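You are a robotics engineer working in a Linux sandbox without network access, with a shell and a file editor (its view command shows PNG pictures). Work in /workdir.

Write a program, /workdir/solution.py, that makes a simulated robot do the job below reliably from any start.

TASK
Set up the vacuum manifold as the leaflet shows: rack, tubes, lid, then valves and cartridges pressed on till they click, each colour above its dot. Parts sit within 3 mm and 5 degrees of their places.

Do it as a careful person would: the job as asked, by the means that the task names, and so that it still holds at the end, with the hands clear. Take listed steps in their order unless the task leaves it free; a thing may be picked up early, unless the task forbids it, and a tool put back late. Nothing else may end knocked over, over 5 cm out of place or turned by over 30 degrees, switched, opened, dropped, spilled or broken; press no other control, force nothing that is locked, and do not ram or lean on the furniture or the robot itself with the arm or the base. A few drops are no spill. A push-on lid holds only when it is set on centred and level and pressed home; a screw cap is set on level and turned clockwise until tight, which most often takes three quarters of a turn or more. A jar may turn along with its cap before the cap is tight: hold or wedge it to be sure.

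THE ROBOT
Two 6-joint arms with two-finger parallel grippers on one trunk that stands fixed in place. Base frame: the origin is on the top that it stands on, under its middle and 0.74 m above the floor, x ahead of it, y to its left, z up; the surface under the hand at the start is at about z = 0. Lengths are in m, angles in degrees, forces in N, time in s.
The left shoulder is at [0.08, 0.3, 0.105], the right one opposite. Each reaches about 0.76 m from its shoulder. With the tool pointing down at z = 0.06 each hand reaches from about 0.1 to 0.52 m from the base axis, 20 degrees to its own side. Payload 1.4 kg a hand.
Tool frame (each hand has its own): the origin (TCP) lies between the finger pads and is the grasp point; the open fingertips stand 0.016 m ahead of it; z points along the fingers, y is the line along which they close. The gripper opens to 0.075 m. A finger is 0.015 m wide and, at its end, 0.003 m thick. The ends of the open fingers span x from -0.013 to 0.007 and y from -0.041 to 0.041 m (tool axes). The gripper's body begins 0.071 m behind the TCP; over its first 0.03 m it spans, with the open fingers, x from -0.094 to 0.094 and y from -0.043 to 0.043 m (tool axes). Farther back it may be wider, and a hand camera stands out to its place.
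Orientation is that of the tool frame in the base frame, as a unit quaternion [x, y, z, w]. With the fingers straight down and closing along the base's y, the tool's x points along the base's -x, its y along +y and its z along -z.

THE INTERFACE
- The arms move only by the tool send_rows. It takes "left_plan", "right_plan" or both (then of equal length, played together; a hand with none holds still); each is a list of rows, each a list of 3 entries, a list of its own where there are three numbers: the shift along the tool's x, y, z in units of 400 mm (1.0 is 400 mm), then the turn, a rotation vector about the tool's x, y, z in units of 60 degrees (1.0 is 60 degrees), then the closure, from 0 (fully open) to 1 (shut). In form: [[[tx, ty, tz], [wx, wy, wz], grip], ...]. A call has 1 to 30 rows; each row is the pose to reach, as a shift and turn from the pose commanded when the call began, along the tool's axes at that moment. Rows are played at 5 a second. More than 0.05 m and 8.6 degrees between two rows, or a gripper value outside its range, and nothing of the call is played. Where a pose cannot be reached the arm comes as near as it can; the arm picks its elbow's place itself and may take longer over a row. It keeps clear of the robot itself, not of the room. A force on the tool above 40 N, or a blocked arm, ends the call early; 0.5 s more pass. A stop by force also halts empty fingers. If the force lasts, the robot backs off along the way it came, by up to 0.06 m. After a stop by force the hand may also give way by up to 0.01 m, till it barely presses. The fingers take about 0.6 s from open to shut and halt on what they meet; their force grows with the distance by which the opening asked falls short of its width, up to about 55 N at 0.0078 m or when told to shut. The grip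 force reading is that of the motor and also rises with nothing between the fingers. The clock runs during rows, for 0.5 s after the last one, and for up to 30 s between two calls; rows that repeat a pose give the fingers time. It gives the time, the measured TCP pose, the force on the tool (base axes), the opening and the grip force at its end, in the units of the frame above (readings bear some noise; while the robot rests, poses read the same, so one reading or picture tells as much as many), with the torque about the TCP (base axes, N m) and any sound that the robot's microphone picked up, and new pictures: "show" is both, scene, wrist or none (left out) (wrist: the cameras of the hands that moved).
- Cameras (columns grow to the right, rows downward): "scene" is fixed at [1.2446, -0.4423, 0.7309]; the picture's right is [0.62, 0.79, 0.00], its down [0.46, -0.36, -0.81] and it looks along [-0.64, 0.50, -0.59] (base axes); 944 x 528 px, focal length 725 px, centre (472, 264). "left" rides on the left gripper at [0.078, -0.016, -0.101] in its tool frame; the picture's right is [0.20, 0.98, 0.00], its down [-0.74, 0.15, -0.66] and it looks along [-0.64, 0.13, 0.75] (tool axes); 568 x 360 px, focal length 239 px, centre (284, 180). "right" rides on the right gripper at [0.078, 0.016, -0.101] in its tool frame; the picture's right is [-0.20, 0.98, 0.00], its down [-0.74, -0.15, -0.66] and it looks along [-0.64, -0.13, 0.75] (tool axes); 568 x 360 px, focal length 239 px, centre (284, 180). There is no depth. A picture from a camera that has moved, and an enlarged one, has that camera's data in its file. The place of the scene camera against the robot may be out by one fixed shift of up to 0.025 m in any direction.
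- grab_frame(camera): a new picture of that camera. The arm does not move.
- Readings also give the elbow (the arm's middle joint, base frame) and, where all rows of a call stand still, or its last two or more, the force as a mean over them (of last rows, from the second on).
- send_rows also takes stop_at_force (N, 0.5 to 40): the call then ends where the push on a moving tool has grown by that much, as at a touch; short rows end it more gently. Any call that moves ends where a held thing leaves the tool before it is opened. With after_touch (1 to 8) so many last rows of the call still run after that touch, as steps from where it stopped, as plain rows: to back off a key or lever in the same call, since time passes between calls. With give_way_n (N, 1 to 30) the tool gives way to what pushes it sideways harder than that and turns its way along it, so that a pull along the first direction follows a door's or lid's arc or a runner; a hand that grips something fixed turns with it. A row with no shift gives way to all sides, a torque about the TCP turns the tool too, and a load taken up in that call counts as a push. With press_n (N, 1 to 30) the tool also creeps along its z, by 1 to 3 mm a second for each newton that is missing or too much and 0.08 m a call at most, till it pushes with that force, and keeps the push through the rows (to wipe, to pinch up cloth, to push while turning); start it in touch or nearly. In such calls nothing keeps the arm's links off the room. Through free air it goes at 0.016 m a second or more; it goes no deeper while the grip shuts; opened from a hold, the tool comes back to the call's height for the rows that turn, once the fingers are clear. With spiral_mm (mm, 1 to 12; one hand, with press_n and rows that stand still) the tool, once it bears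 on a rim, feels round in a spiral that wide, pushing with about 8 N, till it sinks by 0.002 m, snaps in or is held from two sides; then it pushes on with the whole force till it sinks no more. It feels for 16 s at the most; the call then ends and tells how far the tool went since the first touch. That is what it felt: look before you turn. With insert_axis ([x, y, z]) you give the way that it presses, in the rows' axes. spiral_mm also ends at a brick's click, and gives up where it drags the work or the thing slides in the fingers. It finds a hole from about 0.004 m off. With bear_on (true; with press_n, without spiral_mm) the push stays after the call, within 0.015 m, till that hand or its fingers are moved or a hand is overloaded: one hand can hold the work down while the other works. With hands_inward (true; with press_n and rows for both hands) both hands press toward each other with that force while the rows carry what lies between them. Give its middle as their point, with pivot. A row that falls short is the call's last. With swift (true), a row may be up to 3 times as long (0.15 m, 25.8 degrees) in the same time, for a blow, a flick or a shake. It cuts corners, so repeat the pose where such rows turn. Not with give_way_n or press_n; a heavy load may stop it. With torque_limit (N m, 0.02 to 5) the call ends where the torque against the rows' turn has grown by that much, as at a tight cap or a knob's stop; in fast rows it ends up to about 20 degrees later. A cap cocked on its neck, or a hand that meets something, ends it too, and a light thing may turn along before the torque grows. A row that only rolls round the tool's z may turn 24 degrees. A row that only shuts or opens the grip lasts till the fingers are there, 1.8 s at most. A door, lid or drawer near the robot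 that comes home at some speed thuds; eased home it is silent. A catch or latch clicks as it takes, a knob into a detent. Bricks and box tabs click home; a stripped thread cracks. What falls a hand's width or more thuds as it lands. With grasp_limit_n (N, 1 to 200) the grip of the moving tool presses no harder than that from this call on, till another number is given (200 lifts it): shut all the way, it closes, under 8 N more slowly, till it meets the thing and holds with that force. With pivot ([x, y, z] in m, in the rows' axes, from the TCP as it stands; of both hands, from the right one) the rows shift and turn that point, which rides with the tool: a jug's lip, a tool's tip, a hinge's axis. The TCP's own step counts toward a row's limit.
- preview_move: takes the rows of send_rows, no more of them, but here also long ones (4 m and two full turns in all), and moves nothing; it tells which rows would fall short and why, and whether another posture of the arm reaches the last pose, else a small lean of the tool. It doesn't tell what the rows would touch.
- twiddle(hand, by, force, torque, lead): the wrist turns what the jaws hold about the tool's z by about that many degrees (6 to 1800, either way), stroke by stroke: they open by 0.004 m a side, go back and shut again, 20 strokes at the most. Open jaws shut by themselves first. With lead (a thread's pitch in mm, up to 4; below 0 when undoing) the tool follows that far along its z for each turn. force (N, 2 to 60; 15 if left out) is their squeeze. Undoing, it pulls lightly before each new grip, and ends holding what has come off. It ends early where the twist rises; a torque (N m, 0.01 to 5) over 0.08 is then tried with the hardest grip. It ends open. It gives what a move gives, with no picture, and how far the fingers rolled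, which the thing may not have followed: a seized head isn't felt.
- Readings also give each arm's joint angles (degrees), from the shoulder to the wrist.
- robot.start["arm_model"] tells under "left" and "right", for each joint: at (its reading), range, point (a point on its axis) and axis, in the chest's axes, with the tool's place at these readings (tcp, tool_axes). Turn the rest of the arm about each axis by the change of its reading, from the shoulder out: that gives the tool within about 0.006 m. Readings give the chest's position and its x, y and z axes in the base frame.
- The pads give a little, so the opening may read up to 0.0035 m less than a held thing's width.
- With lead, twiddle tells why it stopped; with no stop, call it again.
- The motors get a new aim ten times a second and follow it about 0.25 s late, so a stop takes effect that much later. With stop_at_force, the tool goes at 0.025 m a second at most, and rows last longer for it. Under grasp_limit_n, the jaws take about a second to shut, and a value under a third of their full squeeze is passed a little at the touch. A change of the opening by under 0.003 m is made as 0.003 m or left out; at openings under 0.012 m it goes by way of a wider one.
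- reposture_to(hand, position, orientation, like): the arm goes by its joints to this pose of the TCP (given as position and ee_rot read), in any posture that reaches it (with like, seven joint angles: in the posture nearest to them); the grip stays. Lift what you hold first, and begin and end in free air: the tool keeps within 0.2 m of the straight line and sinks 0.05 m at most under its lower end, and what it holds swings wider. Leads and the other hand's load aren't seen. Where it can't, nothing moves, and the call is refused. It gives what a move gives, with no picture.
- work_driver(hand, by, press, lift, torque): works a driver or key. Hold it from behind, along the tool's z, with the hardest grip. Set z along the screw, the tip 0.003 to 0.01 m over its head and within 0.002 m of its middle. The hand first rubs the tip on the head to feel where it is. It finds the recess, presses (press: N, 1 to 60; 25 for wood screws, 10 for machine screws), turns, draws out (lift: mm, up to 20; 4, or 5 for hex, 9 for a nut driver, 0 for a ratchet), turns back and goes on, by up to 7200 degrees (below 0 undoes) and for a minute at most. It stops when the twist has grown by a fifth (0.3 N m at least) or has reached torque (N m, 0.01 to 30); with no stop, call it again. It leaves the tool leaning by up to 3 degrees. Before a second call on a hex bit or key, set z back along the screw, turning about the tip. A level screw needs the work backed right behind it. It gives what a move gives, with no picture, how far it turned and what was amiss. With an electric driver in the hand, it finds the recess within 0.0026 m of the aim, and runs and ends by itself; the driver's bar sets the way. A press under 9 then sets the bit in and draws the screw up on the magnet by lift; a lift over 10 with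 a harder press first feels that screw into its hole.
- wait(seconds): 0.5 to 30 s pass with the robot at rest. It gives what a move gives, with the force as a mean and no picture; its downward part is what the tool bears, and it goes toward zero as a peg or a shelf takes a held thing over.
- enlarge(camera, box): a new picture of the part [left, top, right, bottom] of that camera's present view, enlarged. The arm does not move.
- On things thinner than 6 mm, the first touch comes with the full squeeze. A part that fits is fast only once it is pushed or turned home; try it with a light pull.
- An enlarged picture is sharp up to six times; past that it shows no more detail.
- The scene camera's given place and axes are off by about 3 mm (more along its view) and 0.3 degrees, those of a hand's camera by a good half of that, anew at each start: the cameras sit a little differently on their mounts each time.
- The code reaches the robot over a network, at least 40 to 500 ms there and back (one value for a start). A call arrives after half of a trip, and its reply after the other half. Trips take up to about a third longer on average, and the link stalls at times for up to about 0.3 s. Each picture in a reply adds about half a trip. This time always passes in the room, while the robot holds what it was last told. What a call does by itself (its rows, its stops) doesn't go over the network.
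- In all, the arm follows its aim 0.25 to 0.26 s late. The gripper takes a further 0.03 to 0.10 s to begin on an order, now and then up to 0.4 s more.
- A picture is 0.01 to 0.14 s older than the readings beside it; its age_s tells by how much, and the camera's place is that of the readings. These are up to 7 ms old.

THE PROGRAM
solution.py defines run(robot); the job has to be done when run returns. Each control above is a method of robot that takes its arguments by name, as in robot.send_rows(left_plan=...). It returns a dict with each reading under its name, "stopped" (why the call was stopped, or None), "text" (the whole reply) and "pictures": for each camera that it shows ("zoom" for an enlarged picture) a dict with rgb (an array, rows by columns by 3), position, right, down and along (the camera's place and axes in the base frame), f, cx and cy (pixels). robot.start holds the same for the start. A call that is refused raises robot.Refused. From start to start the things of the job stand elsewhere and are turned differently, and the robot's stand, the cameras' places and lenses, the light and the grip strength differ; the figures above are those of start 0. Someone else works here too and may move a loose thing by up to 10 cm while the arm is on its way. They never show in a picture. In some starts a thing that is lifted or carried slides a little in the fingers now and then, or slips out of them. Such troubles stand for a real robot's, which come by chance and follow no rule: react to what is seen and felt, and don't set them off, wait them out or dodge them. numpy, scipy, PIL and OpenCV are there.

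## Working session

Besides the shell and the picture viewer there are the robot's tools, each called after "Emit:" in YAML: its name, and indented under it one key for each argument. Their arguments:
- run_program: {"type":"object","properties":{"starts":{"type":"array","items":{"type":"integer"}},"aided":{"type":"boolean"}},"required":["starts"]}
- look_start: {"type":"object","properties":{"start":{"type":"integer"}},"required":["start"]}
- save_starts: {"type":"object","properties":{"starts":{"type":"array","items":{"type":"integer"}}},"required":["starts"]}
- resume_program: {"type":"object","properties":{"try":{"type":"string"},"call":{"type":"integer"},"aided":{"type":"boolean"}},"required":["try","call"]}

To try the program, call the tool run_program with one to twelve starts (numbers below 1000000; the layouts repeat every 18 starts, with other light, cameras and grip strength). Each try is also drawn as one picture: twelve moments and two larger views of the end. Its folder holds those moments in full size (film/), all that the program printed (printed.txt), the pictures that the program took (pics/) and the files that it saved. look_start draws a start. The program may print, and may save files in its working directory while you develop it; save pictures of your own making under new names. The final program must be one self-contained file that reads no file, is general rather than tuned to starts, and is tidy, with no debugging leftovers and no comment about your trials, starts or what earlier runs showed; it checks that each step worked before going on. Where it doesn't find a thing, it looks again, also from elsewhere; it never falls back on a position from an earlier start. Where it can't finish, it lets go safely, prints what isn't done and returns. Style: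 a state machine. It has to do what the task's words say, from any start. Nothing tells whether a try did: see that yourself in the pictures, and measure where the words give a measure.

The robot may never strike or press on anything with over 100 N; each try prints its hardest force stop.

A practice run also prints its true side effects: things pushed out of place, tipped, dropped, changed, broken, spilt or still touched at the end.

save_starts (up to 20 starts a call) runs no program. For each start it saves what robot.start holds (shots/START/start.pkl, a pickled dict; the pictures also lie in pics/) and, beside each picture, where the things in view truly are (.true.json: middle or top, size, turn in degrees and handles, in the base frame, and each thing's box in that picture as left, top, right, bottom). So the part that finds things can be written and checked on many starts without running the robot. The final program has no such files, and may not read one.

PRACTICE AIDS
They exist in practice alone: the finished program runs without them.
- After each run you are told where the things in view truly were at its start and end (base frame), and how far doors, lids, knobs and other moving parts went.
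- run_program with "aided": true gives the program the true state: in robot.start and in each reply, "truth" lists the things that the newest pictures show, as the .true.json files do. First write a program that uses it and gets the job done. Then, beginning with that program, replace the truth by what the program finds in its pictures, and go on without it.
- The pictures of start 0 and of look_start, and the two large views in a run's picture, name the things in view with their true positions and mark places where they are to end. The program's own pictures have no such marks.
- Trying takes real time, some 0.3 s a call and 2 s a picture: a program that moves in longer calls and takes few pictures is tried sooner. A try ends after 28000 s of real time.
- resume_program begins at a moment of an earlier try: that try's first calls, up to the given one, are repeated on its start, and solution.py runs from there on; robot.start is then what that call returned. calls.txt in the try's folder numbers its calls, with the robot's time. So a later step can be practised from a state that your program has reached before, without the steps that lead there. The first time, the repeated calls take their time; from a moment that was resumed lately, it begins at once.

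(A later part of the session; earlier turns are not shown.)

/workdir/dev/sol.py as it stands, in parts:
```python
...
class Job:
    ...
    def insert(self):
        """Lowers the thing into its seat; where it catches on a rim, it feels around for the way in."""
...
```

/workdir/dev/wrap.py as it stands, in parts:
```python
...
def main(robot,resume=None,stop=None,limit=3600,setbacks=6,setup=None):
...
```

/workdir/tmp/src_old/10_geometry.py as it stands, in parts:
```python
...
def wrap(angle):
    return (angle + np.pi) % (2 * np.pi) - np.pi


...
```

View /workdir/tmp/m.png

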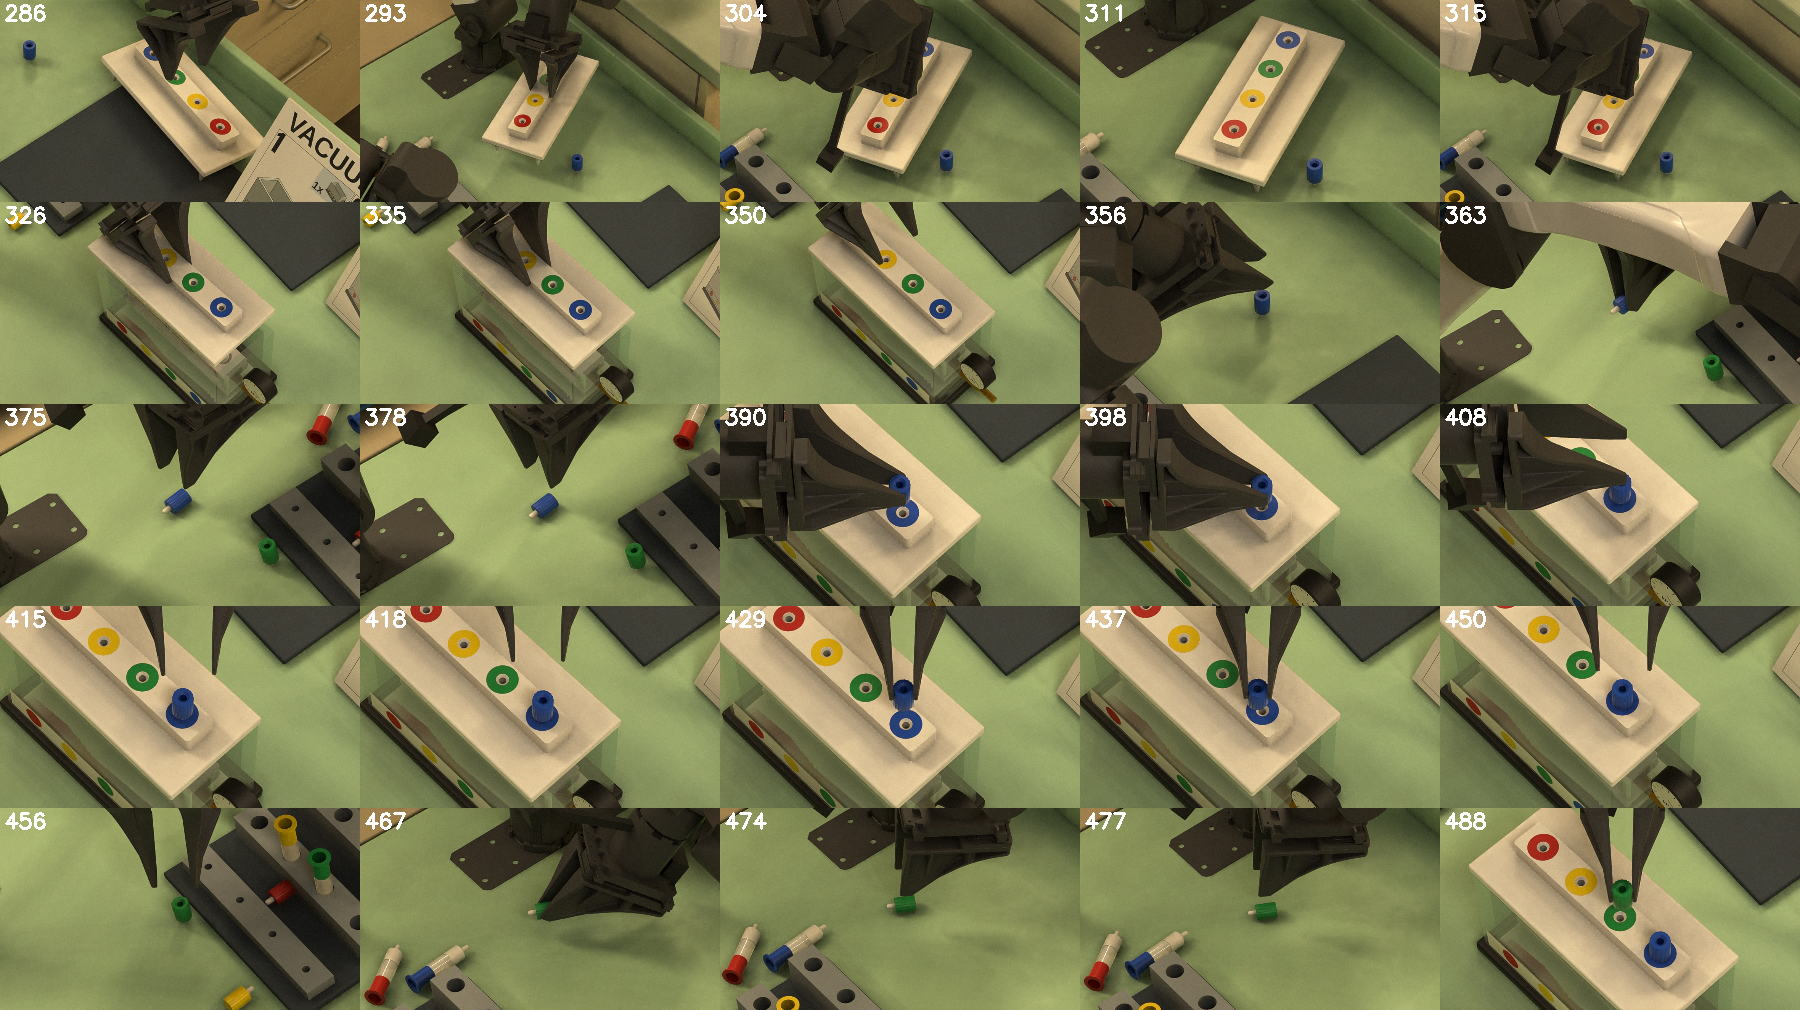

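Emit:
run_program:
  starts: [1016,1017,1018,1019,1020,1021,1034,1035,1036,1037,1038,1039]

```text
start 1016: the program ran to its end; ended at 1230 s after 584 calls; force stops 0; side effects: none; picture: runs/027_start1016/film.png
truly, at the start (base frame, m): manifold tank middle [0.613, -0.028, 0.062], turned 110.0 degrees; collection rack middle [0.55, 0.172, 0.057], turned 0.0 degrees; manifold lid middle [0.531, 0.315, 0.035], turned 167.0 degrees; red collection tube middle [0.316, 0.082, 0.058], turned 0.0 degrees; yellow collection tube middle [0.212, 0.082, 0.058], turned 0.0 degrees; green collection tube middle [0.368, 0.082, 0.058], turned 0.0 degrees; blue collection tube middle [0.264, 0.082, 0.058], turned 0.0 degrees; red flow valve middle [0.264, -0.042, 0.027], turned 0.0 degrees; red extraction cartridge middle [0.197, 0.154, 0.009], turned -154.0 degrees; yellow flow valve middle [0.385, -0.097, 0.015], turned 118.0 degrees; yellow extraction cartridge middle [0.264, 0.02, 0.045], turned 0.0 degrees; green flow valve middle [0.308, -0.066, 0.023], turned 43.0 degrees; green extraction cartridge middle [0.316, 0.02, 0.045], turned 0.0 degrees; blue flow valve middle [0.395, 0.226, 0.015], turned 25.0 degrees; blue extraction cartridge middle [0.346, 0.271, 0.009], turned -139.0 degrees; lid board middle [0.55, 0.24, 0.004], turned 0.0 degrees
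truly, at the end (base frame, m): manifold tank middle [0.613, -0.028, 0.062], turned 110.0 degrees; collection rack middle [0.619, -0.049, 0.061], turned -69.0 degrees; manifold lid middle [0.621, -0.051, 0.125], turned 110.0 degrees; red collection tube middle [0.642, -0.112, 0.067], turned -58.0 degrees; yellow collection tube middle [0.626, -0.07, 0.067], turned -57.0 degrees; green collection tube middle [0.611, -0.029, 0.067], turned -24.0 degrees; blue collection tube middle [0.596, 0.013, 0.067], turned -31.0 degrees; red flow valve middle [0.644, -0.113, 0.158], turned -10.0 degrees; red extraction cartridge middle [0.644, -0.113, 0.201], turned 116.0 degrees; yellow flow valve middle [0.629, -0.071, 0.158], turned 117.0 degrees; yellow extraction cartridge middle [0.629, -0.072, 0.201], turned -18.0 degrees; green flow valve middle [0.614, -0.03, 0.157], turned -6.0 degrees; green extraction cartridge middle [0.614, -0.03, 0.201], turned -147.0 degrees; blue flow valve middle [0.598, 0.011, 0.157], turned 14.0 degrees; blue extraction cartridge middle [0.599, 0.011, 0.201], turned 71.0 degrees; spectrophotometer wavelength dial middle [0.226, 0.745, 0.215], turned to -0.0 degrees (shut 0.0, open 150.0)
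truly, parts that move: spectrophotometer wavelength dial turns from 0 (shut) to 150 (open) degrees: -0 at the start, -0 to -0 on the way, -0 at the end
The manifold is set up.

start 1017: the program ran to its end; ended at 1216 s after 601 calls; force stops 0; side effects: none; picture: runs/027_start1017/film.png
truly, at the start (base frame, m): manifold tank middle [0.628, 0.017, 0.062], turned 2.0 degrees; collection rack middle [0.55, 0.172, 0.057], turned 0.0 degrees; manifold lid middle [0.427, 0.331, 0.031], turned 159.0 degrees; red collection tube middle [0.316, 0.082, 0.058], turned 0.0 degrees; yellow collection tube middle [0.212, 0.082, 0.058], turned 0.0 degrees; green collection tube middle [0.368, 0.082, 0.058], turned 0.0 degrees; blue collection tube middle [0.264, 0.082, 0.058], turned 0.0 degrees; red flow valve middle [0.272, -0.1, 0.008], turned 89.0 degrees; red extraction cartridge middle [0.291, 0.205, 0.009], turned 178.0 degrees; yellow flow valve middle [0.41, -0.066, 0.015], turned 137.0 degrees; yellow extraction cartridge middle [0.264, 0.02, 0.045], turned 0.0 degrees; green flow valve middle [0.291, -0.085, 0.009], turned 41.0 degrees; green extraction cartridge middle [0.298, -0.012, 0.022], turned -63.0 degrees; blue flow valve middle [0.412, 0.149, 0.015], turned 90.0 degrees; blue extraction cartridge middle [0.213, 0.201, 0.009], turned -132.0 degrees; lid board middle [0.55, 0.24, 0.004], turned 0.0 degrees
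truly, at the end (base frame, m): manifold tank middle [0.628, 0.017, 0.062], turned 2.0 degrees; collection rack middle [0.605, 0.015, 0.061], turned 2.0 degrees; manifold lid middle [0.606, 0.016, 0.125], turned 2.0 degrees; red collection tube middle [0.539, 0.012, 0.067], turned -55.0 degrees; yellow collection tube middle [0.584, 0.014, 0.067], turned 51.0 degrees; green collection tube middle [0.628, 0.015, 0.067], turned 60.0 degrees; blue collection tube middle [0.672, 0.017, 0.067], turned 51.0 degrees; red flow valve middle [0.54, 0.013, 0.157], turned -38.0 degrees; red extraction cartridge middle [0.54, 0.013, 0.201], turned 56.0 degrees; yellow flow valve middle [0.584, 0.015, 0.157], turned 128.0 degrees; yellow extraction cartridge middle [0.584, 0.015, 0.201], turned -19.0 degrees; green flow valve middle [0.628, 0.016, 0.158], turned 73.0 degrees; green extraction cartridge middle [0.628, 0.016, 0.201], turned 62.0 degrees; blue flow valve middle [0.672, 0.018, 0.158], turned 124.0 degrees; blue extraction cartridge middle [0.672, 0.018, 0.201], turned 161.0 degrees; spectrophotometer wavelength dial middle [0.226, 0.745, 0.215], turned to -0.0 degrees (shut 0.0, open 150.0)
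truly, parts that move: spectrophotometer wavelength dial turns from 0 (shut) to 150 (open) degrees: -0 at the start, -0 to -0 on the way, -0 at the end
Setback: the left arm stopped in row 9 (left hand): the arm was blocked; the commanded pose is now the measured one
The manifold is set up.

start 1018: the program ran to its end; ended at 1354 s after 582 calls; force stops 0; side effects: none; picture: runs/027_start1018/film.png
truly, at the start (base frame, m): manifold tank middle [0.57, 0.0, 0.062], turned 0.0 degrees; collection rack middle [0.579, 0.174, 0.057], turned 124.0 degrees; manifold lid middle [0.209, 0.289, 0.027], turned 74.0 degrees; red collection tube middle [0.316, 0.082, 0.058], turned 0.0 degrees; yellow collection tube middle [0.212, 0.082, 0.058], turned 0.0 degrees; green collection tube middle [0.368, 0.082, 0.058], turned 0.0 degrees; blue collection tube middle [0.264, 0.082, 0.058], turned 0.0 degrees; red flow valve middle [0.244, -0.068, 0.023], turned 68.0 degrees; red extraction cartridge middle [0.173, -0.13, 0.009], turned -45.0 degrees; yellow flow valve middle [0.408, -0.045, 0.009], turned 99.0 degrees; yellow extraction cartridge middle [0.264, 0.02, 0.045], turned 0.0 degrees; green flow valve middle [0.22, -0.1, 0.015], turned -169.0 degrees; green extraction cartridge middle [0.316, 0.02, 0.045], turned 0.0 degrees; blue flow valve middle [0.469, -0.099, 0.015], turned 45.0 degrees; blue extraction cartridge middle [0.431, 0.071, 0.009], turned 177.0 degrees; lid board middle [0.54, 0.243, 0.004], turned -1.0 degrees
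truly, at the end (base frame, m): manifold tank middle [0.57, 0.0, 0.062], turned 0.0 degrees; collection rack middle [0.546, -0.001, 0.061], turned 180.0 degrees; manifold lid middle [0.547, 0.001, 0.125], turned 0.0 degrees; red collection tube middle [0.48, 0.0, 0.067], turned 39.0 degrees; yellow collection tube middle [0.523, -0.001, 0.067], turned -69.0 degrees; green collection tube middle [0.568, -0.001, 0.067], turned -60.0 degrees; blue collection tube middle [0.612, 0.0, 0.067], turned -20.0 degrees; red flow valve middle [0.481, 0.001, 0.158], turned 79.0 degrees; red extraction cartridge middle [0.481, 0.0, 0.201], turned 45.0 degrees; yellow flow valve middle [0.525, 0.001, 0.157], turned -97.0 degrees; yellow extraction cartridge middle [0.525, 0.001, 0.201], turned -20.0 degrees; green flow valve middle [0.569, 0.001, 0.158], turned -159.0 degrees; green extraction cartridge middle [0.569, 0.001, 0.201], turned -66.0 degrees; blue flow valve middle [0.613, 0.001, 0.158], turned 46.0 degrees; blue extraction cartridge middle [0.613, 0.001, 0.201], turned -30.0 degrees; spectrophotometer wavelength dial middle [0.226, 0.745, 0.215], turned to -0.0 degrees (shut 0.0, open 150.0)
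truly, parts that move: spectrophotometer wavelength dial turns from 0 (shut) to 150 (open) degrees: -0 at the start, -0 to -0 on the way, -0 at the end; cuvette drawer slides from 0 (shut) to 368 (open) mm: 0 at the start, 0 to 0 on the way, 0 at the end
Setback: the right arm stopped in row 1 (right hand): the held thing left the tool; the commanded pose is now the measured one
The manifold is set up.

start 1019: the program ran to its end; ended at 1280 s after 584 calls; force stops 0; side effects: none; picture: runs/027_start1019/film.png
truly, at the start (base frame, m): manifold tank middle [0.605, -0.032, 0.062], turned -100.0 degrees; collection rack middle [0.55, 0.172, 0.057], turned 0.0 degrees; manifold lid middle [0.474, 0.358, 0.031], turned 175.0 degrees; red collection tube middle [0.316, 0.082, 0.058], turned 0.0 degrees; yellow collection tube middle [0.212, 0.082, 0.058], turned 0.0 degrees; green collection tube middle [0.368, 0.082, 0.058], turned 0.0 degrees; blue collection tube middle [0.264, 0.082, 0.058], turned 0.0 degrees; red flow valve middle [0.243, -0.01, 0.016], turned 180.0 degrees; red extraction cartridge middle [0.47, 0.07, 0.009], turned -168.0 degrees; yellow flow valve middle [0.435, -0.092, 0.015], turned 172.0 degrees; yellow extraction cartridge middle [0.264, 0.02, 0.045], turned 0.0 degrees; green flow valve middle [0.286, -0.097, 0.015], turned -82.0 degrees; green extraction cartridge middle [0.316, 0.02, 0.045], turned 0.0 degrees; blue flow valve middle [0.483, -0.119, 0.015], turned -35.0 degrees; blue extraction cartridge middle [0.203, 0.184, 0.009], turned 35.0 degrees; lid board middle [0.55, 0.24, 0.004], turned 0.0 degrees
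truly, at the end (base frame, m): manifold tank middle [0.605, -0.032, 0.062], turned -100.0 degrees; collection rack middle [0.609, -0.008, 0.061], turned -100.0 degrees; manifold lid middle [0.608, -0.01, 0.125], turned -100.0 degrees; red collection tube middle [0.621, 0.056, 0.067], turned 56.0 degrees; yellow collection tube middle [0.612, 0.013, 0.067], turned -61.0 degrees; green collection tube middle [0.605, -0.03, 0.067], turned -65.0 degrees; blue collection tube middle [0.598, -0.074, 0.067], turned -60.0 degrees; red flow valve middle [0.619, 0.055, 0.158], turned 58.0 degrees; red extraction cartridge middle [0.619, 0.055, 0.201], turned 161.0 degrees; yellow flow valve middle [0.612, 0.011, 0.158], turned 175.0 degrees; yellow extraction cartridge middle [0.612, 0.011, 0.201], turned 42.0 degrees; green flow valve middle [0.605, -0.032, 0.157], turned -63.0 degrees; green extraction cartridge middle [0.605, -0.032, 0.201], turned -154.0 degrees; blue flow valve middle [0.597, -0.075, 0.157], turned -36.0 degrees; blue extraction cartridge middle [0.597, -0.076, 0.201], turned 58.0 degrees
truly, parts that move: spectrophotometer wavelength dial turns from 0 (shut) to 150 (open) degrees: -0 at the start, -0 to -0 on the way, -0 at the end
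The manifold is set up.

start 1020: the program ran to its end; ended at 1325 s after 617 calls; force stops 0; side effects: none; picture: runs/027_start1020/film.png
truly, at the start (base frame, m): manifold tank middle [0.59, -0.049, 0.062], turned 175.0 degrees; collection rack middle [0.55, 0.172, 0.057], turned 0.0 degrees; manifold lid middle [0.55, 0.295, 0.035], turned 0.0 degrees; red collection tube middle [0.316, 0.082, 0.058], turned 0.0 degrees; yellow collection tube middle [0.212, 0.082, 0.058], turned 0.0 degrees; green collection tube middle [0.368, 0.082, 0.058], turned 0.0 degrees; blue collection tube middle [0.264, 0.082, 0.058], turned 0.0 degrees; red flow valve middle [0.216, -0.105, 0.015], turned -24.0 degrees; red extraction cartridge middle [0.609, 0.074, 0.009], turned 20.0 degrees; yellow flow valve middle [0.369, -0.007, 0.023], turned -45.0 degrees; yellow extraction cartridge middle [0.264, 0.02, 0.045], turned 0.0 degrees; green flow valve middle [0.265, -0.116, 0.008], turned 1.0 degrees; green extraction cartridge middle [0.28, 0.044, 0.017], turned 91.0 degrees; blue flow valve middle [0.168, 0.076, 0.015], turned -131.0 degrees; blue extraction cartridge middle [0.389, 0.152, 0.009], turned -111.0 degrees; lid board middle [0.55, 0.24, 0.004], turned 0.0 degrees
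truly, at the end (base frame, m): manifold tank middle [0.59, -0.049, 0.062], turned 175.0 degrees; collection rack middle [0.612, -0.051, 0.061], turned -5.0 degrees; manifold lid middle [0.612, -0.051, 0.125], turned 175.0 degrees; red collection tube middle [0.678, -0.058, 0.067], turned -21.0 degrees; yellow collection tube middle [0.634, -0.053, 0.067], turned -31.0 degrees; green collection tube middle [0.591, -0.049, 0.067], turned -50.0 degrees; blue collection tube middle [0.547, -0.046, 0.067], turned -50.0 degrees; red flow valve middle [0.678, -0.057, 0.158], turned 5.0 degrees; red extraction cartridge middle [0.678, -0.057, 0.201], turned 63.0 degrees; yellow flow valve middle [0.634, -0.053, 0.158], turned -115.0 degrees; yellow extraction cartridge middle [0.634, -0.053, 0.201], turned -18.0 degrees; green flow valve middle [0.59, -0.049, 0.157], turned 140.0 degrees; green extraction cartridge middle [0.591, -0.049, 0.201], turned 26.0 degrees; blue flow valve middle [0.546, -0.045, 0.158], turned -139.0 degrees; blue extraction cartridge middle [0.545, -0.043, 0.201], turned 131.0 degrees; spectrophotometer wavelength dial middle [0.226, 0.745, 0.215], turned to -0.0 degrees (shut 0.0, open 150.0)
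truly, parts that move: spectrophotometer wavelength dial turns from 0 (shut) to 150 (open) degrees: -0 at the start, -0 to -0 on the way, -0 at the end
The manifold is set up.

start 1021: the program ran to its end; ended at 1461 s after 661 calls; force stops 0; side effects: none; picture: runs/027_start1021/film.png
truly, at the start (base frame, m): manifold tank middle [0.584, 0.002, 0.062], turned 2.0 degrees; collection rack middle [0.543, 0.153, 0.057], turned -162.0 degrees; manifold lid middle [0.385, 0.338, 0.031], turned 175.0 degrees; red collection tube middle [0.316, 0.082, 0.058], turned 0.0 degrees; yellow collection tube middle [0.212, 0.082, 0.058], turned 0.0 degrees; green collection tube middle [0.368, 0.082, 0.058], turned 0.0 degrees; blue collection tube middle [0.264, 0.082, 0.058], turned 0.0 degrees; red flow valve middle [0.261, -0.073, 0.023], turned -3.0 degrees; red extraction cartridge middle [0.116, 0.055, 0.009], turned 166.0 degrees; yellow flow valve middle [0.433, -0.029, 0.008], turned 106.0 degrees; yellow extraction cartridge middle [0.264, 0.02, 0.045], turned 0.0 degrees; green flow valve middle [0.219, -0.013, 0.023], turned 43.0 degrees; green extraction cartridge middle [0.316, 0.02, 0.045], turned 0.0 degrees; blue flow valve middle [0.359, 0.224, 0.015], turned -48.0 degrees; blue extraction cartridge middle [0.158, -0.122, 0.009], turned 151.0 degrees; lid board middle [0.536, 0.259, 0.004], turned 3.0 degrees
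truly, at the end (base frame, m): manifold tank middle [0.584, 0.002, 0.062], turned 2.0 degrees; collection rack middle [0.562, 0.001, 0.061], turned -178.0 degrees; manifold lid middle [0.561, 0.001, 0.125], turned 2.0 degrees; red collection tube middle [0.497, -0.001, 0.067], turned -51.0 degrees; yellow collection tube middle [0.541, 0.0, 0.067], turned -70.0 degrees; green collection tube middle [0.584, 0.002, 0.067], turned -51.0 degrees; blue collection tube middle [0.628, 0.003, 0.067], turned -20.0 degrees; red flow valve middle [0.495, -0.001, 0.158], turned 8.0 degrees; red extraction cartridge middle [0.495, -0.002, 0.201], turned 119.0 degrees; yellow flow valve middle [0.539, 0.0, 0.157], turned 59.0 degrees; yellow extraction cartridge middle [0.539, 0.0, 0.201], turned -18.0 degrees; green flow valve middle [0.583, 0.001, 0.158], turned -17.0 degrees; green extraction cartridge middle [0.583, 0.001, 0.201], turned -131.0 degrees; blue flow valve middle [0.627, 0.002, 0.158], turned -58.0 degrees; blue extraction cartridge middle [0.627, 0.002, 0.201], turned 141.0 degrees; spectrophotometer wavelength dial middle [0.226, 0.745, 0.215], turned to -0.0 degrees (shut 0.0, open 150.0)
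truly, parts that move: spectrophotometer wavelength dial turns from 0 (shut) to 150 (open) degrees: -0 at the start, -0 to -0 on the way, -0 at the end
The manifold is set up.

start 1034: the program ran to its end; ended at 1224 s after 578 calls; force stops 0; side effects: none; picture: runs/027_start1034/film.png
truly, at the start (base frame, m): manifold tank middle [0.613, -0.028, 0.062], turned 110.0 degrees; collection rack middle [0.55, 0.172, 0.057], turned 0.0 degrees; manifold lid middle [0.531, 0.315, 0.035], turned 167.0 degrees; red collection tube middle [0.316, 0.082, 0.058], turned 0.0 degrees; yellow collection tube middle [0.212, 0.082, 0.058], turned 0.0 degrees; green collection tube middle [0.368, 0.082, 0.058], turned 0.0 degrees; blue collection tube middle [0.264, 0.082, 0.058], turned 0.0 degrees; red flow valve middle [0.264, -0.042, 0.027], turned 0.0 degrees; red extraction cartridge middle [0.197, 0.154, 0.009], turned -154.0 degrees; yellow flow valve middle [0.385, -0.097, 0.015], turned 118.0 degrees; yellow extraction cartridge middle [0.264, 0.02, 0.045], turned 0.0 degrees; green flow valve middle [0.308, -0.066, 0.023], turned 43.0 degrees; green extraction cartridge middle [0.316, 0.02, 0.045], turned 0.0 degrees; blue flow valve middle [0.395, 0.226, 0.015], turned 25.0 degrees; blue extraction cartridge middle [0.346, 0.271, 0.009], turned -139.0 degrees; lid board middle [0.55, 0.24, 0.004], turned 0.0 degrees
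truly, at the end (base frame, m): manifold tank middle [0.613, -0.028, 0.062], turned 110.0 degrees; collection rack middle [0.62, -0.05, 0.061], turned -69.0 degrees; manifold lid middle [0.62, -0.051, 0.125], turned 110.0 degrees; red collection tube middle [0.643, -0.112, 0.067], turned -50.0 degrees; yellow collection tube middle [0.628, -0.071, 0.067], turned -50.0 degrees; green collection tube middle [0.613, -0.03, 0.067], turned -29.0 degrees; blue collection tube middle [0.597, 0.011, 0.067], turned -31.0 degrees; red flow valve middle [0.643, -0.113, 0.158], turned -11.0 degrees; red extraction cartridge middle [0.643, -0.113, 0.201], turned 120.0 degrees; yellow flow valve middle [0.628, -0.071, 0.158], turned 117.0 degrees; yellow extraction cartridge middle [0.628, -0.071, 0.201], turned 1.0 degrees; green flow valve middle [0.612, -0.03, 0.158], turned -6.0 degrees; green extraction cartridge middle [0.613, -0.03, 0.201], turned 35.0 degrees; blue flow valve middle [0.597, 0.011, 0.157], turned 16.0 degrees; blue extraction cartridge middle [0.597, 0.011, 0.201], turned 48.0 degrees; spectrophotometer wavelength dial middle [0.226, 0.745, 0.215], turned to -0.0 degrees (shut 0.0, open 150.0)
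truly, parts that move: spectrophotometer wavelength dial turns from 0 (shut) to 150 (open) degrees: -0 at the start, -0 to -0 on the way, -0 at the end
The manifold is set up.

start 1035: the program ran to its end; ended at 1153 s after 549 calls; force stops 0; side effects: none; picture: runs/027_start1035/film.png
truly, at the start (base frame, m): manifold tank middle [0.628, 0.017, 0.062], turned 2.0 degrees; collection rack middle [0.55, 0.172, 0.057], turned 0.0 degrees; manifold lid middle [0.427, 0.331, 0.031], turned 159.0 degrees; red collection tube middle [0.316, 0.082, 0.058], turned 0.0 degrees; yellow collection tube middle [0.212, 0.082, 0.058], turned 0.0 degrees; green collection tube middle [0.368, 0.082, 0.058], turned 0.0 degrees; blue collection tube middle [0.264, 0.082, 0.058], turned 0.0 degrees; red flow valve middle [0.272, -0.1, 0.008], turned 89.0 degrees; red extraction cartridge middle [0.291, 0.205, 0.009], turned 178.0 degrees; yellow flow valve middle [0.41, -0.066, 0.015], turned 137.0 degrees; yellow extraction cartridge middle [0.264, 0.02, 0.045], turned 0.0 degrees; green flow valve middle [0.291, -0.085, 0.009], turned 41.0 degrees; green extraction cartridge middle [0.298, -0.012, 0.022], turned -63.0 degrees; blue flow valve middle [0.412, 0.149, 0.015], turned 90.0 degrees; blue extraction cartridge middle [0.213, 0.201, 0.009], turned -132.0 degrees; lid board middle [0.55, 0.24, 0.004], turned 0.0 degrees
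truly, at the end (base frame, m): manifold tank middle [0.628, 0.017, 0.062], turned 2.0 degrees; collection rack middle [0.606, 0.015, 0.061], turned 2.0 degrees; manifold lid middle [0.605, 0.015, 0.125], turned 2.0 degrees; red collection tube middle [0.54, 0.013, 0.067], turned 19.0 degrees; yellow collection tube middle [0.585, 0.015, 0.067], turned 55.0 degrees; green collection tube middle [0.628, 0.015, 0.067], turned 20.0 degrees; blue collection tube middle [0.672, 0.017, 0.067], turned 50.0 degrees; red flow valve middle [0.539, 0.013, 0.157], turned -61.0 degrees; red extraction cartridge middle [0.539, 0.013, 0.201], turned 57.0 degrees; yellow flow valve middle [0.583, 0.015, 0.157], turned 128.0 degrees; yellow extraction cartridge middle [0.583, 0.015, 0.201], turned -18.0 degrees; green flow valve middle [0.627, 0.016, 0.158], turned 83.0 degrees; green extraction cartridge middle [0.627, 0.016, 0.201], turned 79.0 degrees; blue flow valve middle [0.671, 0.017, 0.158], turned 74.0 degrees; blue extraction cartridge middle [0.671, 0.017, 0.201], turned 158.0 degrees; spectrophotometer wavelength dial middle [0.226, 0.745, 0.215], turned to -0.0 degrees (shut 0.0, open 150.0)
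truly, parts that move: spectrophotometer wavelength dial turns from 0 (shut) to 150 (open) degrees: -0 at the start, -0 to -0 on the way, -0 at the end
The manifold is set up.

start 1036: the program ran to its end; ended at 1187 s after 550 calls; force stops 0; side effects: none; picture: runs/027_start1036/film.png
truly, at the start (base frame, m): manifold tank middle [0.57, 0.0, 0.062], turned 0.0 degrees; collection rack middle [0.579, 0.174, 0.057], turned 124.0 degrees; manifold lid middle [0.209, 0.289, 0.027], turned 74.0 degrees; red collection tube middle [0.316, 0.082, 0.058], turned 0.0 degrees; yellow collection tube middle [0.212, 0.082, 0.058], turned 0.0 degrees; green collection tube middle [0.368, 0.082, 0.058], turned 0.0 degrees; blue collection tube middle [0.264, 0.082, 0.058], turned 0.0 degrees; red flow valve middle [0.244, -0.068, 0.023], turned 68.0 degrees; red extraction cartridge middle [0.173, -0.13, 0.009], turned -45.0 degrees; yellow flow valve middle [0.408, -0.045, 0.009], turned 99.0 degrees; yellow extraction cartridge middle [0.264, 0.02, 0.045], turned 0.0 degrees; green flow valve middle [0.22, -0.1, 0.015], turned -169.0 degrees; green extraction cartridge middle [0.316, 0.02, 0.045], turned 0.0 degrees; blue flow valve middle [0.469, -0.099, 0.015], turned 45.0 degrees; blue extraction cartridge middle [0.431, 0.071, 0.009], turned 177.0 degrees; lid board middle [0.54, 0.243, 0.004], turned -1.0 degrees
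truly, at the end (base frame, m): manifold tank middle [0.57, 0.0, 0.062], turned 0.0 degrees; collection rack middle [0.547, -0.001, 0.061], turned 180.0 degrees; manifold lid middle [0.548, 0.0, 0.125], turned 0.0 degrees; red collection tube middle [0.48, -0.001, 0.067], turned 30.0 degrees; yellow collection tube middle [0.525, -0.002, 0.067], turned -70.0 degrees; green collection tube middle [0.569, -0.002, 0.067], turned 30.0 degrees; blue collection tube middle [0.612, -0.001, 0.067], turned -18.0 degrees; red flow valve middle [0.482, 0.0, 0.157], turned 77.0 degrees; red extraction cartridge middle [0.482, -0.001, 0.201], turned 53.0 degrees; yellow flow valve middle [0.526, 0.0, 0.157], turned -89.0 degrees; yellow extraction cartridge middle [0.526, 0.0, 0.201], turned -20.0 degrees; green flow valve middle [0.57, 0.0, 0.158], turned -159.0 degrees; green extraction cartridge middle [0.57, 0.0, 0.201], turned -111.0 degrees; blue flow valve middle [0.614, 0.0, 0.158], turned 44.0 degrees; blue extraction cartridge middle [0.614, 0.0, 0.201], turned -86.0 degrees
Setback: a pose is out of the right arm's reach
The manifold is set up.

start 1037: the program ran to its end; ended at 1360 s after 638 calls; force stops 0; side effects: none; picture: runs/027_start1037/film.png
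truly, at the start (base frame, m): manifold tank middle [0.605, -0.032, 0.062], turned -100.0 degrees; collection rack middle [0.55, 0.172, 0.057], turned 0.0 degrees; manifold lid middle [0.474, 0.358, 0.031], turned 175.0 degrees; red collection tube middle [0.316, 0.082, 0.058], turned 0.0 degrees; yellow collection tube middle [0.212, 0.082, 0.058], turned 0.0 degrees; green collection tube middle [0.368, 0.082, 0.058], turned 0.0 degrees; blue collection tube middle [0.264, 0.082, 0.058], turned 0.0 degrees; red flow valve middle [0.243, -0.01, 0.016], turned 180.0 degrees; red extraction cartridge middle [0.47, 0.07, 0.009], turned -168.0 degrees; yellow flow valve middle [0.435, -0.092, 0.015], turned 172.0 degrees; yellow extraction cartridge middle [0.264, 0.02, 0.045], turned 0.0 degrees; green flow valve middle [0.286, -0.097, 0.015], turned -82.0 degrees; green extraction cartridge middle [0.316, 0.02, 0.045], turned 0.0 degrees; blue flow valve middle [0.483, -0.119, 0.015], turned -35.0 degrees; blue extraction cartridge middle [0.203, 0.184, 0.009], turned 35.0 degrees; lid board middle [0.55, 0.24, 0.004], turned 0.0 degrees
truly, at the end (base frame, m): manifold tank middle [0.605, -0.032, 0.062], turned -100.0 degrees; collection rack middle [0.61, -0.009, 0.061], turned -100.0 degrees; manifold lid middle [0.609, -0.011, 0.125], turned -100.0 degrees; red collection tube middle [0.621, 0.057, 0.067], turned 60.0 degrees; yellow collection tube middle [0.614, 0.013, 0.067], turned -62.0 degrees; green collection tube middle [0.607, -0.03, 0.067], turned -46.0 degrees; blue collection tube middle [0.598, -0.073, 0.067], turned -82.0 degrees; red flow valve middle [0.62, 0.054, 0.158], turned 128.0 degrees; red extraction cartridge middle [0.62, 0.055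, 0.201], turned 151.0 degrees; yellow flow valve middle [0.613, 0.011, 0.158], turned 174.0 degrees; yellow extraction cartridge middle [0.613, 0.011, 0.201], turned -7.0 degrees; green flow valve middle [0.605, -0.032, 0.158], turned -52.0 degrees; green extraction cartridge middle [0.605, -0.032, 0.201], turned 33.0 degrees; blue flow valve middle [0.598, -0.076, 0.157], turned -35.0 degrees; blue extraction cartridge middle [0.598, -0.076, 0.201], turned 62.0 degrees; spectrophotometer wavelength dial middle [0.226, 0.745, 0.215], turned to -0.0 degrees (shut 0.0, open 150.0)
truly, parts that move: spectrophotometer wavelength dial turns from 0 (shut) to 150 (open) degrees: -0 at the start, -0 to -0 on the way, -0 at the end
The manifold is set up.

start 1038: the program ran to its end; ended at 1375 s after 653 calls; force stops 0; side effects: none; picture: runs/027_start1038/film.png
truly, at the start (base frame, m): manifold tank middle [0.59, -0.049, 0.062], turned 175.0 degrees; collection rack middle [0.55, 0.172, 0.057], turned 0.0 degrees; manifold lid middle [0.55, 0.295, 0.035], turned 0.0 degrees; red collection tube middle [0.316, 0.082, 0.058], turned 0.0 degrees; yellow collection tube middle [0.212, 0.082, 0.058], turned 0.0 degrees; green collection tube middle [0.368, 0.082, 0.058], turned 0.0 degrees; blue collection tube middle [0.264, 0.082, 0.058], turned 0.0 degrees; red flow valve middle [0.216, -0.105, 0.015], turned -24.0 degrees; red extraction cartridge middle [0.609, 0.074, 0.009], turned 20.0 degrees; yellow flow valve middle [0.369, -0.007, 0.023], turned -45.0 degrees; yellow extraction cartridge middle [0.264, 0.02, 0.045], turned 0.0 degrees; green flow valve middle [0.265, -0.116, 0.008], turned 1.0 degrees; green extraction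 cartridge middle [0.28, 0.044, 0.017], turned 91.0 degrees; blue flow valve middle [0.168, 0.076, 0.015], turned -131.0 degrees; blue extraction cartridge middle [0.389, 0.152, 0.009], turned -111.0 degrees; lid board middle [0.55, 0.24, 0.004], turned 0.0 degrees
truly, at the end (base frame, m): manifold tank middle [0.59, -0.049, 0.062], turned 175.0 degrees; collection rack middle [0.613, -0.051, 0.061], turned -6.0 degrees; manifold lid middle [0.614, -0.051, 0.125], turned 175.0 degrees; red collection tube middle [0.679, -0.057, 0.067], turned -24.0 degrees; yellow collection tube middle [0.635, -0.052, 0.067], turned -30.0 degrees; green collection tube middle [0.591, -0.049, 0.067], turned -49.0 degrees; blue collection tube middle [0.546, -0.044, 0.067], turned -51.0 degrees; red flow valve middle [0.68, -0.057, 0.158], turned 108.0 degrees; red extraction cartridge middle [0.68, -0.057, 0.201], turned 134.0 degrees; yellow flow valve middle [0.636, -0.053, 0.158], turned -117.0 degrees; yellow extraction cartridge middle [0.636, -0.053, 0.201], turned -18.0 degrees; green flow valve middle [0.592, -0.049, 0.157], turned 156.0 degrees; green extraction cartridge middle [0.592, -0.049, 0.201], turned 42.0 degrees; blue flow valve middle [0.548, -0.045, 0.158], turned -131.0 degrees; blue extraction cartridge middle [0.548, -0.045, 0.201], turned 145.0 degrees
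truly, parts that move: cuvette drawer slides from 0 (shut) to 368 (open) mm: 0 at the start, 0 to 0 on the way, 0 at the end
Setback: the left arm stopped in row 5 (left hand): the held thing left the tool; the commanded pose is now the measured one
The manifold is set up.

start 1039: the program ran to its end; ended at 563 s after 259 calls; force stops 0; side effects: none; picture: runs/027_start1039/film.png
truly, at the start (base frame, m): manifold tank middle [0.584, 0.002, 0.062], turned 2.0 degrees; collection rack middle [0.543, 0.153, 0.057], turned -162.0 degrees; manifold lid middle [0.385, 0.338, 0.031], turned 175.0 degrees; red collection tube middle [0.316, 0.082, 0.058], turned 0.0 degrees; yellow collection tube middle [0.212, 0.082, 0.058], turned 0.0 degrees; green collection tube middle [0.368, 0.082, 0.058], turned 0.0 degrees; blue collection tube middle [0.264, 0.082, 0.058], turned 0.0 degrees; red flow valve middle [0.261, -0.073, 0.023], turned -3.0 degrees; red extraction cartridge middle [0.116, 0.055, 0.009], turned 166.0 degrees; yellow flow valve middle [0.433, -0.029, 0.008], turned 106.0 degrees; yellow extraction cartridge middle [0.264, 0.02, 0.045], turned 0.0 degrees; green flow valve middle [0.219, -0.013, 0.023], turned 43.0 degrees; green extraction cartridge middle [0.316, 0.02, 0.045], turned 0.0 degrees; blue flow valve middle [0.359, 0.224, 0.015], turned -48.0 degrees; blue extraction cartridge middle [0.158, -0.122, 0.009], turned 151.0 degrees; lid board middle [0.536, 0.259, 0.004], turned 3.0 degrees
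truly, at the end (base frame, m): manifold tank middle [0.584, 0.002, 0.062], turned 2.0 degrees; collection rack middle [0.56, 0.002, 0.061], turned -179.0 degrees; manifold lid middle [0.385, 0.338, 0.031], turned 175.0 degrees; red collection tube middle [0.495, 0.001, 0.067], turned -50.0 degrees; yellow collection tube middle [0.539, 0.002, 0.067], turned -59.0 degrees; green collection tube middle [0.582, 0.003, 0.067], turned -50.0 degrees; blue collection tube middle [0.626, 0.004, 0.067], turned -20.0 degrees; red flow valve middle [0.261, -0.073, 0.023], turned -3.0 degrees; red extraction cartridge middle [0.116, 0.055, 0.009], turned 166.0 degrees; yellow flow valve middle [0.433, -0.029, 0.008], turned 106.0 degrees; yellow extraction cartridge middle [0.264, 0.02, 0.045], turned 0.0 degrees; green flow valve middle [0.219, -0.013, 0.023], turned 43.0 degrees; green extraction cartridge middle [0.316, 0.02, 0.045], turned 0.0 degrees; blue flow valve middle [0.359, 0.224, 0.015], turned -48.0 degrees; blue extraction cartridge middle [0.158, -0.122, 0.009], turned 151.0 degrees; spectrophotometer wavelength dial middle [0.226, 0.745, 0.215], turned to -0.0 degrees (shut 0.0, open 150.0)
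truly, parts that move: spectrophotometer wavelength dial turns from 0 (shut) to 150 (open) degrees: -0 at the start, -0 to -0 on the way, -0 at the end
The lid can't be found.
Not in place: lid, blue valve, green valve, yellow valve, red valve, blue cartridge, green cartridge, yellow cartridge, red cartridge
```

```bash
cd /workdir; cat > solution.py <<'E'
import sys; sys.path.insert(0,'/workdir/dev')
import wrap
def run(robot): wrap.main(robot,limit=2500,setbacks=12,stop=lambda j,nm:nm=='grasp')
E
cd tmp; python3 - <<'E'
import glob,cv2,numpy as np
d='/workdir/runs/027_start1039/pics/'; num=lambda f:int(f.split('/')[-1].split('_')[0])
fs=sorted(glob.glob(d+'*.png'),key=num)
pick=[d+'000_scene.png']+[f for f in fs if 'left' in f][-8:]
ims=[cv2.putText(cv2.resize(cv2.imread(f),(568,340)),str(num(f)),(4,20),0,.7,(255,255,255),2) for f in pick]
cv2.imwrite('m.png',np.vstack([np.hstack(ims[k:k+3]) for k in range(0,9,3)]))
E
```

```text
(no output)
```

View /workdir/tmp/m.png

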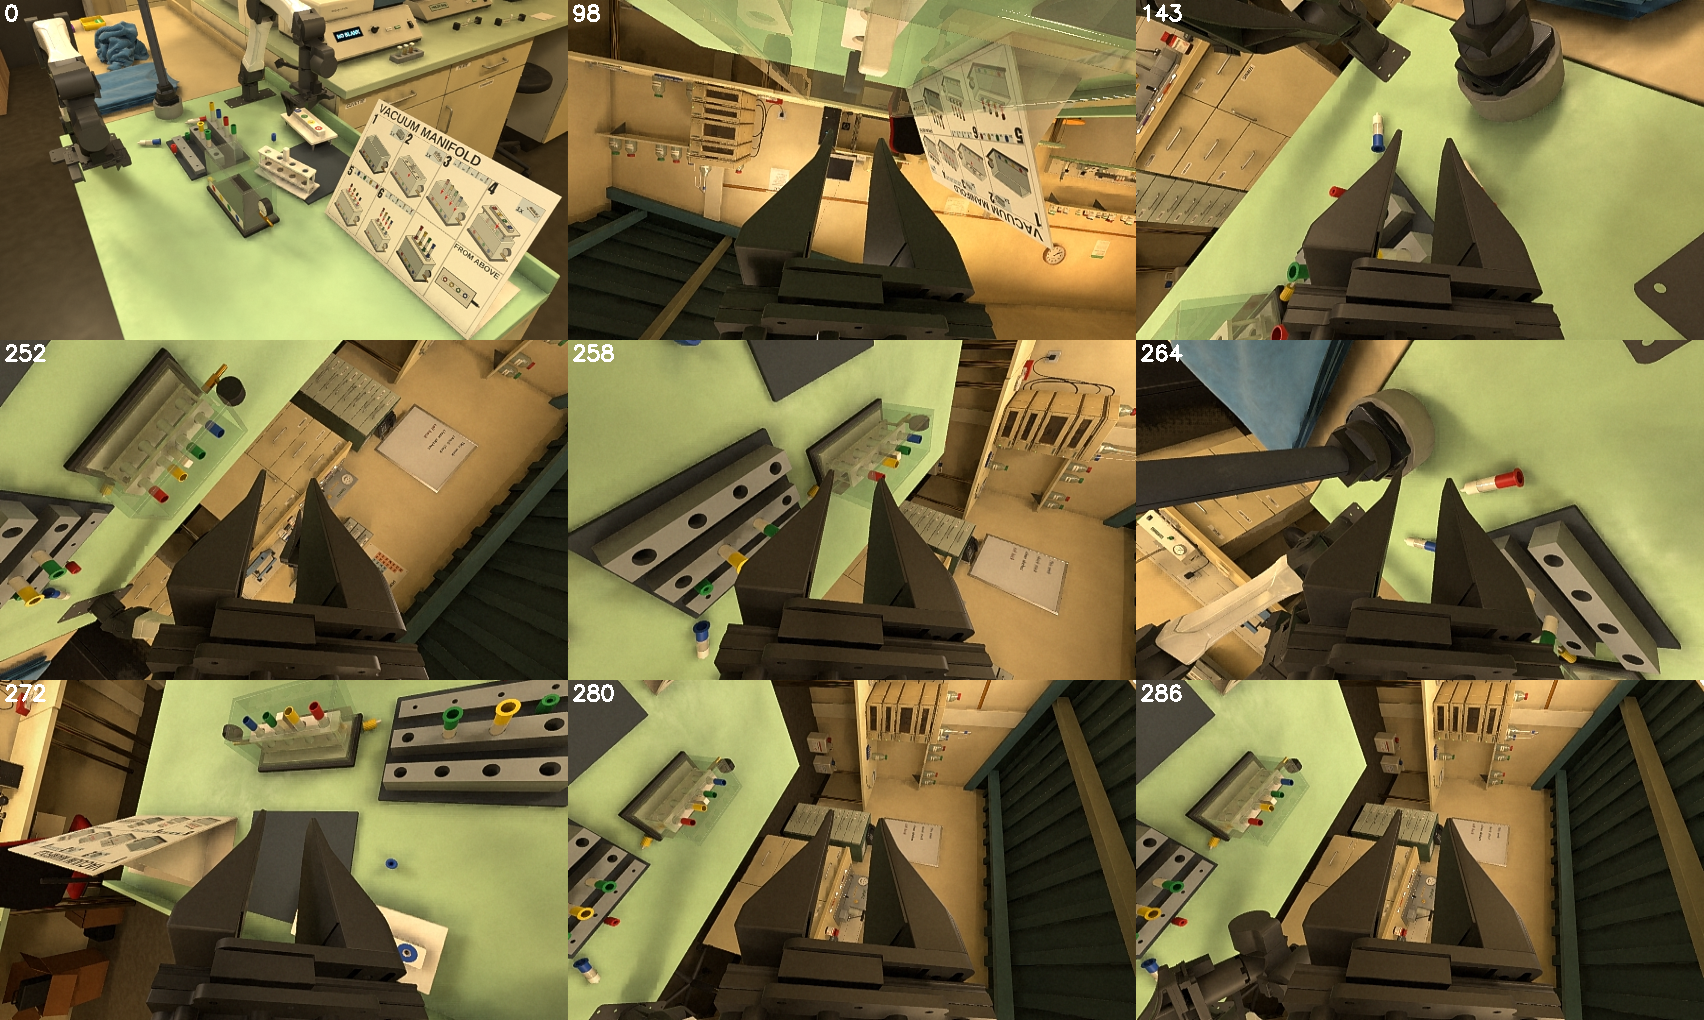

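Emit:
run_program:
  starts: [1039]
  aided: true

```text
start 1039: the program ran to its end; ended at 116 s after 48 calls; force stops 0; side effects: none; picture: runs/028_start1039/film.png
truly, at the start (base frame, m): manifold tank middle [0.584, 0.002, 0.062], turned 2.0 degrees; collection rack middle [0.543, 0.153, 0.057], turned -162.0 degrees; manifold lid middle [0.385, 0.338, 0.031], turned 175.0 degrees; red collection tube middle [0.316, 0.082, 0.058], turned 0.0 degrees; yellow collection tube middle [0.212, 0.082, 0.058], turned 0.0 degrees; green collection tube middle [0.368, 0.082, 0.058], turned 0.0 degrees; blue collection tube middle [0.264, 0.082, 0.058], turned 0.0 degrees; red flow valve middle [0.261, -0.073, 0.023], turned -3.0 degrees; red extraction cartridge middle [0.116, 0.055, 0.009], turned 166.0 degrees; yellow flow valve middle [0.433, -0.029, 0.008], turned 106.0 degrees; yellow extraction cartridge middle [0.264, 0.02, 0.045], turned 0.0 degrees; green flow valve middle [0.219, -0.013, 0.023], turned 43.0 degrees; green extraction cartridge middle [0.316, 0.02, 0.045], turned 0.0 degrees; blue flow valve middle [0.359, 0.224, 0.015], turned -48.0 degrees; blue extraction cartridge middle [0.158, -0.122, 0.009], turned 151.0 degrees; lid board middle [0.536, 0.259, 0.004], turned 3.0 degrees
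truly, at the end (base frame, m): manifold tank middle [0.584, 0.002, 0.062], turned 2.0 degrees; collection rack middle [0.543, 0.153, 0.057], turned -162.0 degrees; manifold lid middle [0.385, 0.338, 0.031], turned 175.0 degrees; red collection tube middle [0.316, 0.082, 0.058], turned 0.0 degrees; yellow collection tube middle [0.212, 0.082, 0.058], turned 0.0 degrees; green collection tube middle [0.368, 0.082, 0.058], turned 0.0 degrees; blue collection tube middle [0.264, 0.082, 0.058], turned 0.0 degrees; red flow valve middle [0.261, -0.073, 0.023], turned -3.0 degrees; red extraction cartridge middle [0.116, 0.055, 0.009], turned 166.0 degrees; yellow flow valve middle [0.433, -0.029, 0.008], turned 106.0 degrees; yellow extraction cartridge middle [0.264, 0.02, 0.045], turned 0.0 degrees; green flow valve middle [0.219, -0.013, 0.023], turned 43.0 degrees; green extraction cartridge middle [0.316, 0.02, 0.045], turned 0.0 degrees; blue flow valve middle [0.359, 0.224, 0.015], turned -48.0 degrees; blue extraction cartridge middle [0.158, -0.122, 0.009], turned 151.0 degrees; lid board middle [0.536, 0.259, 0.004], turned 3.0 degrees
```

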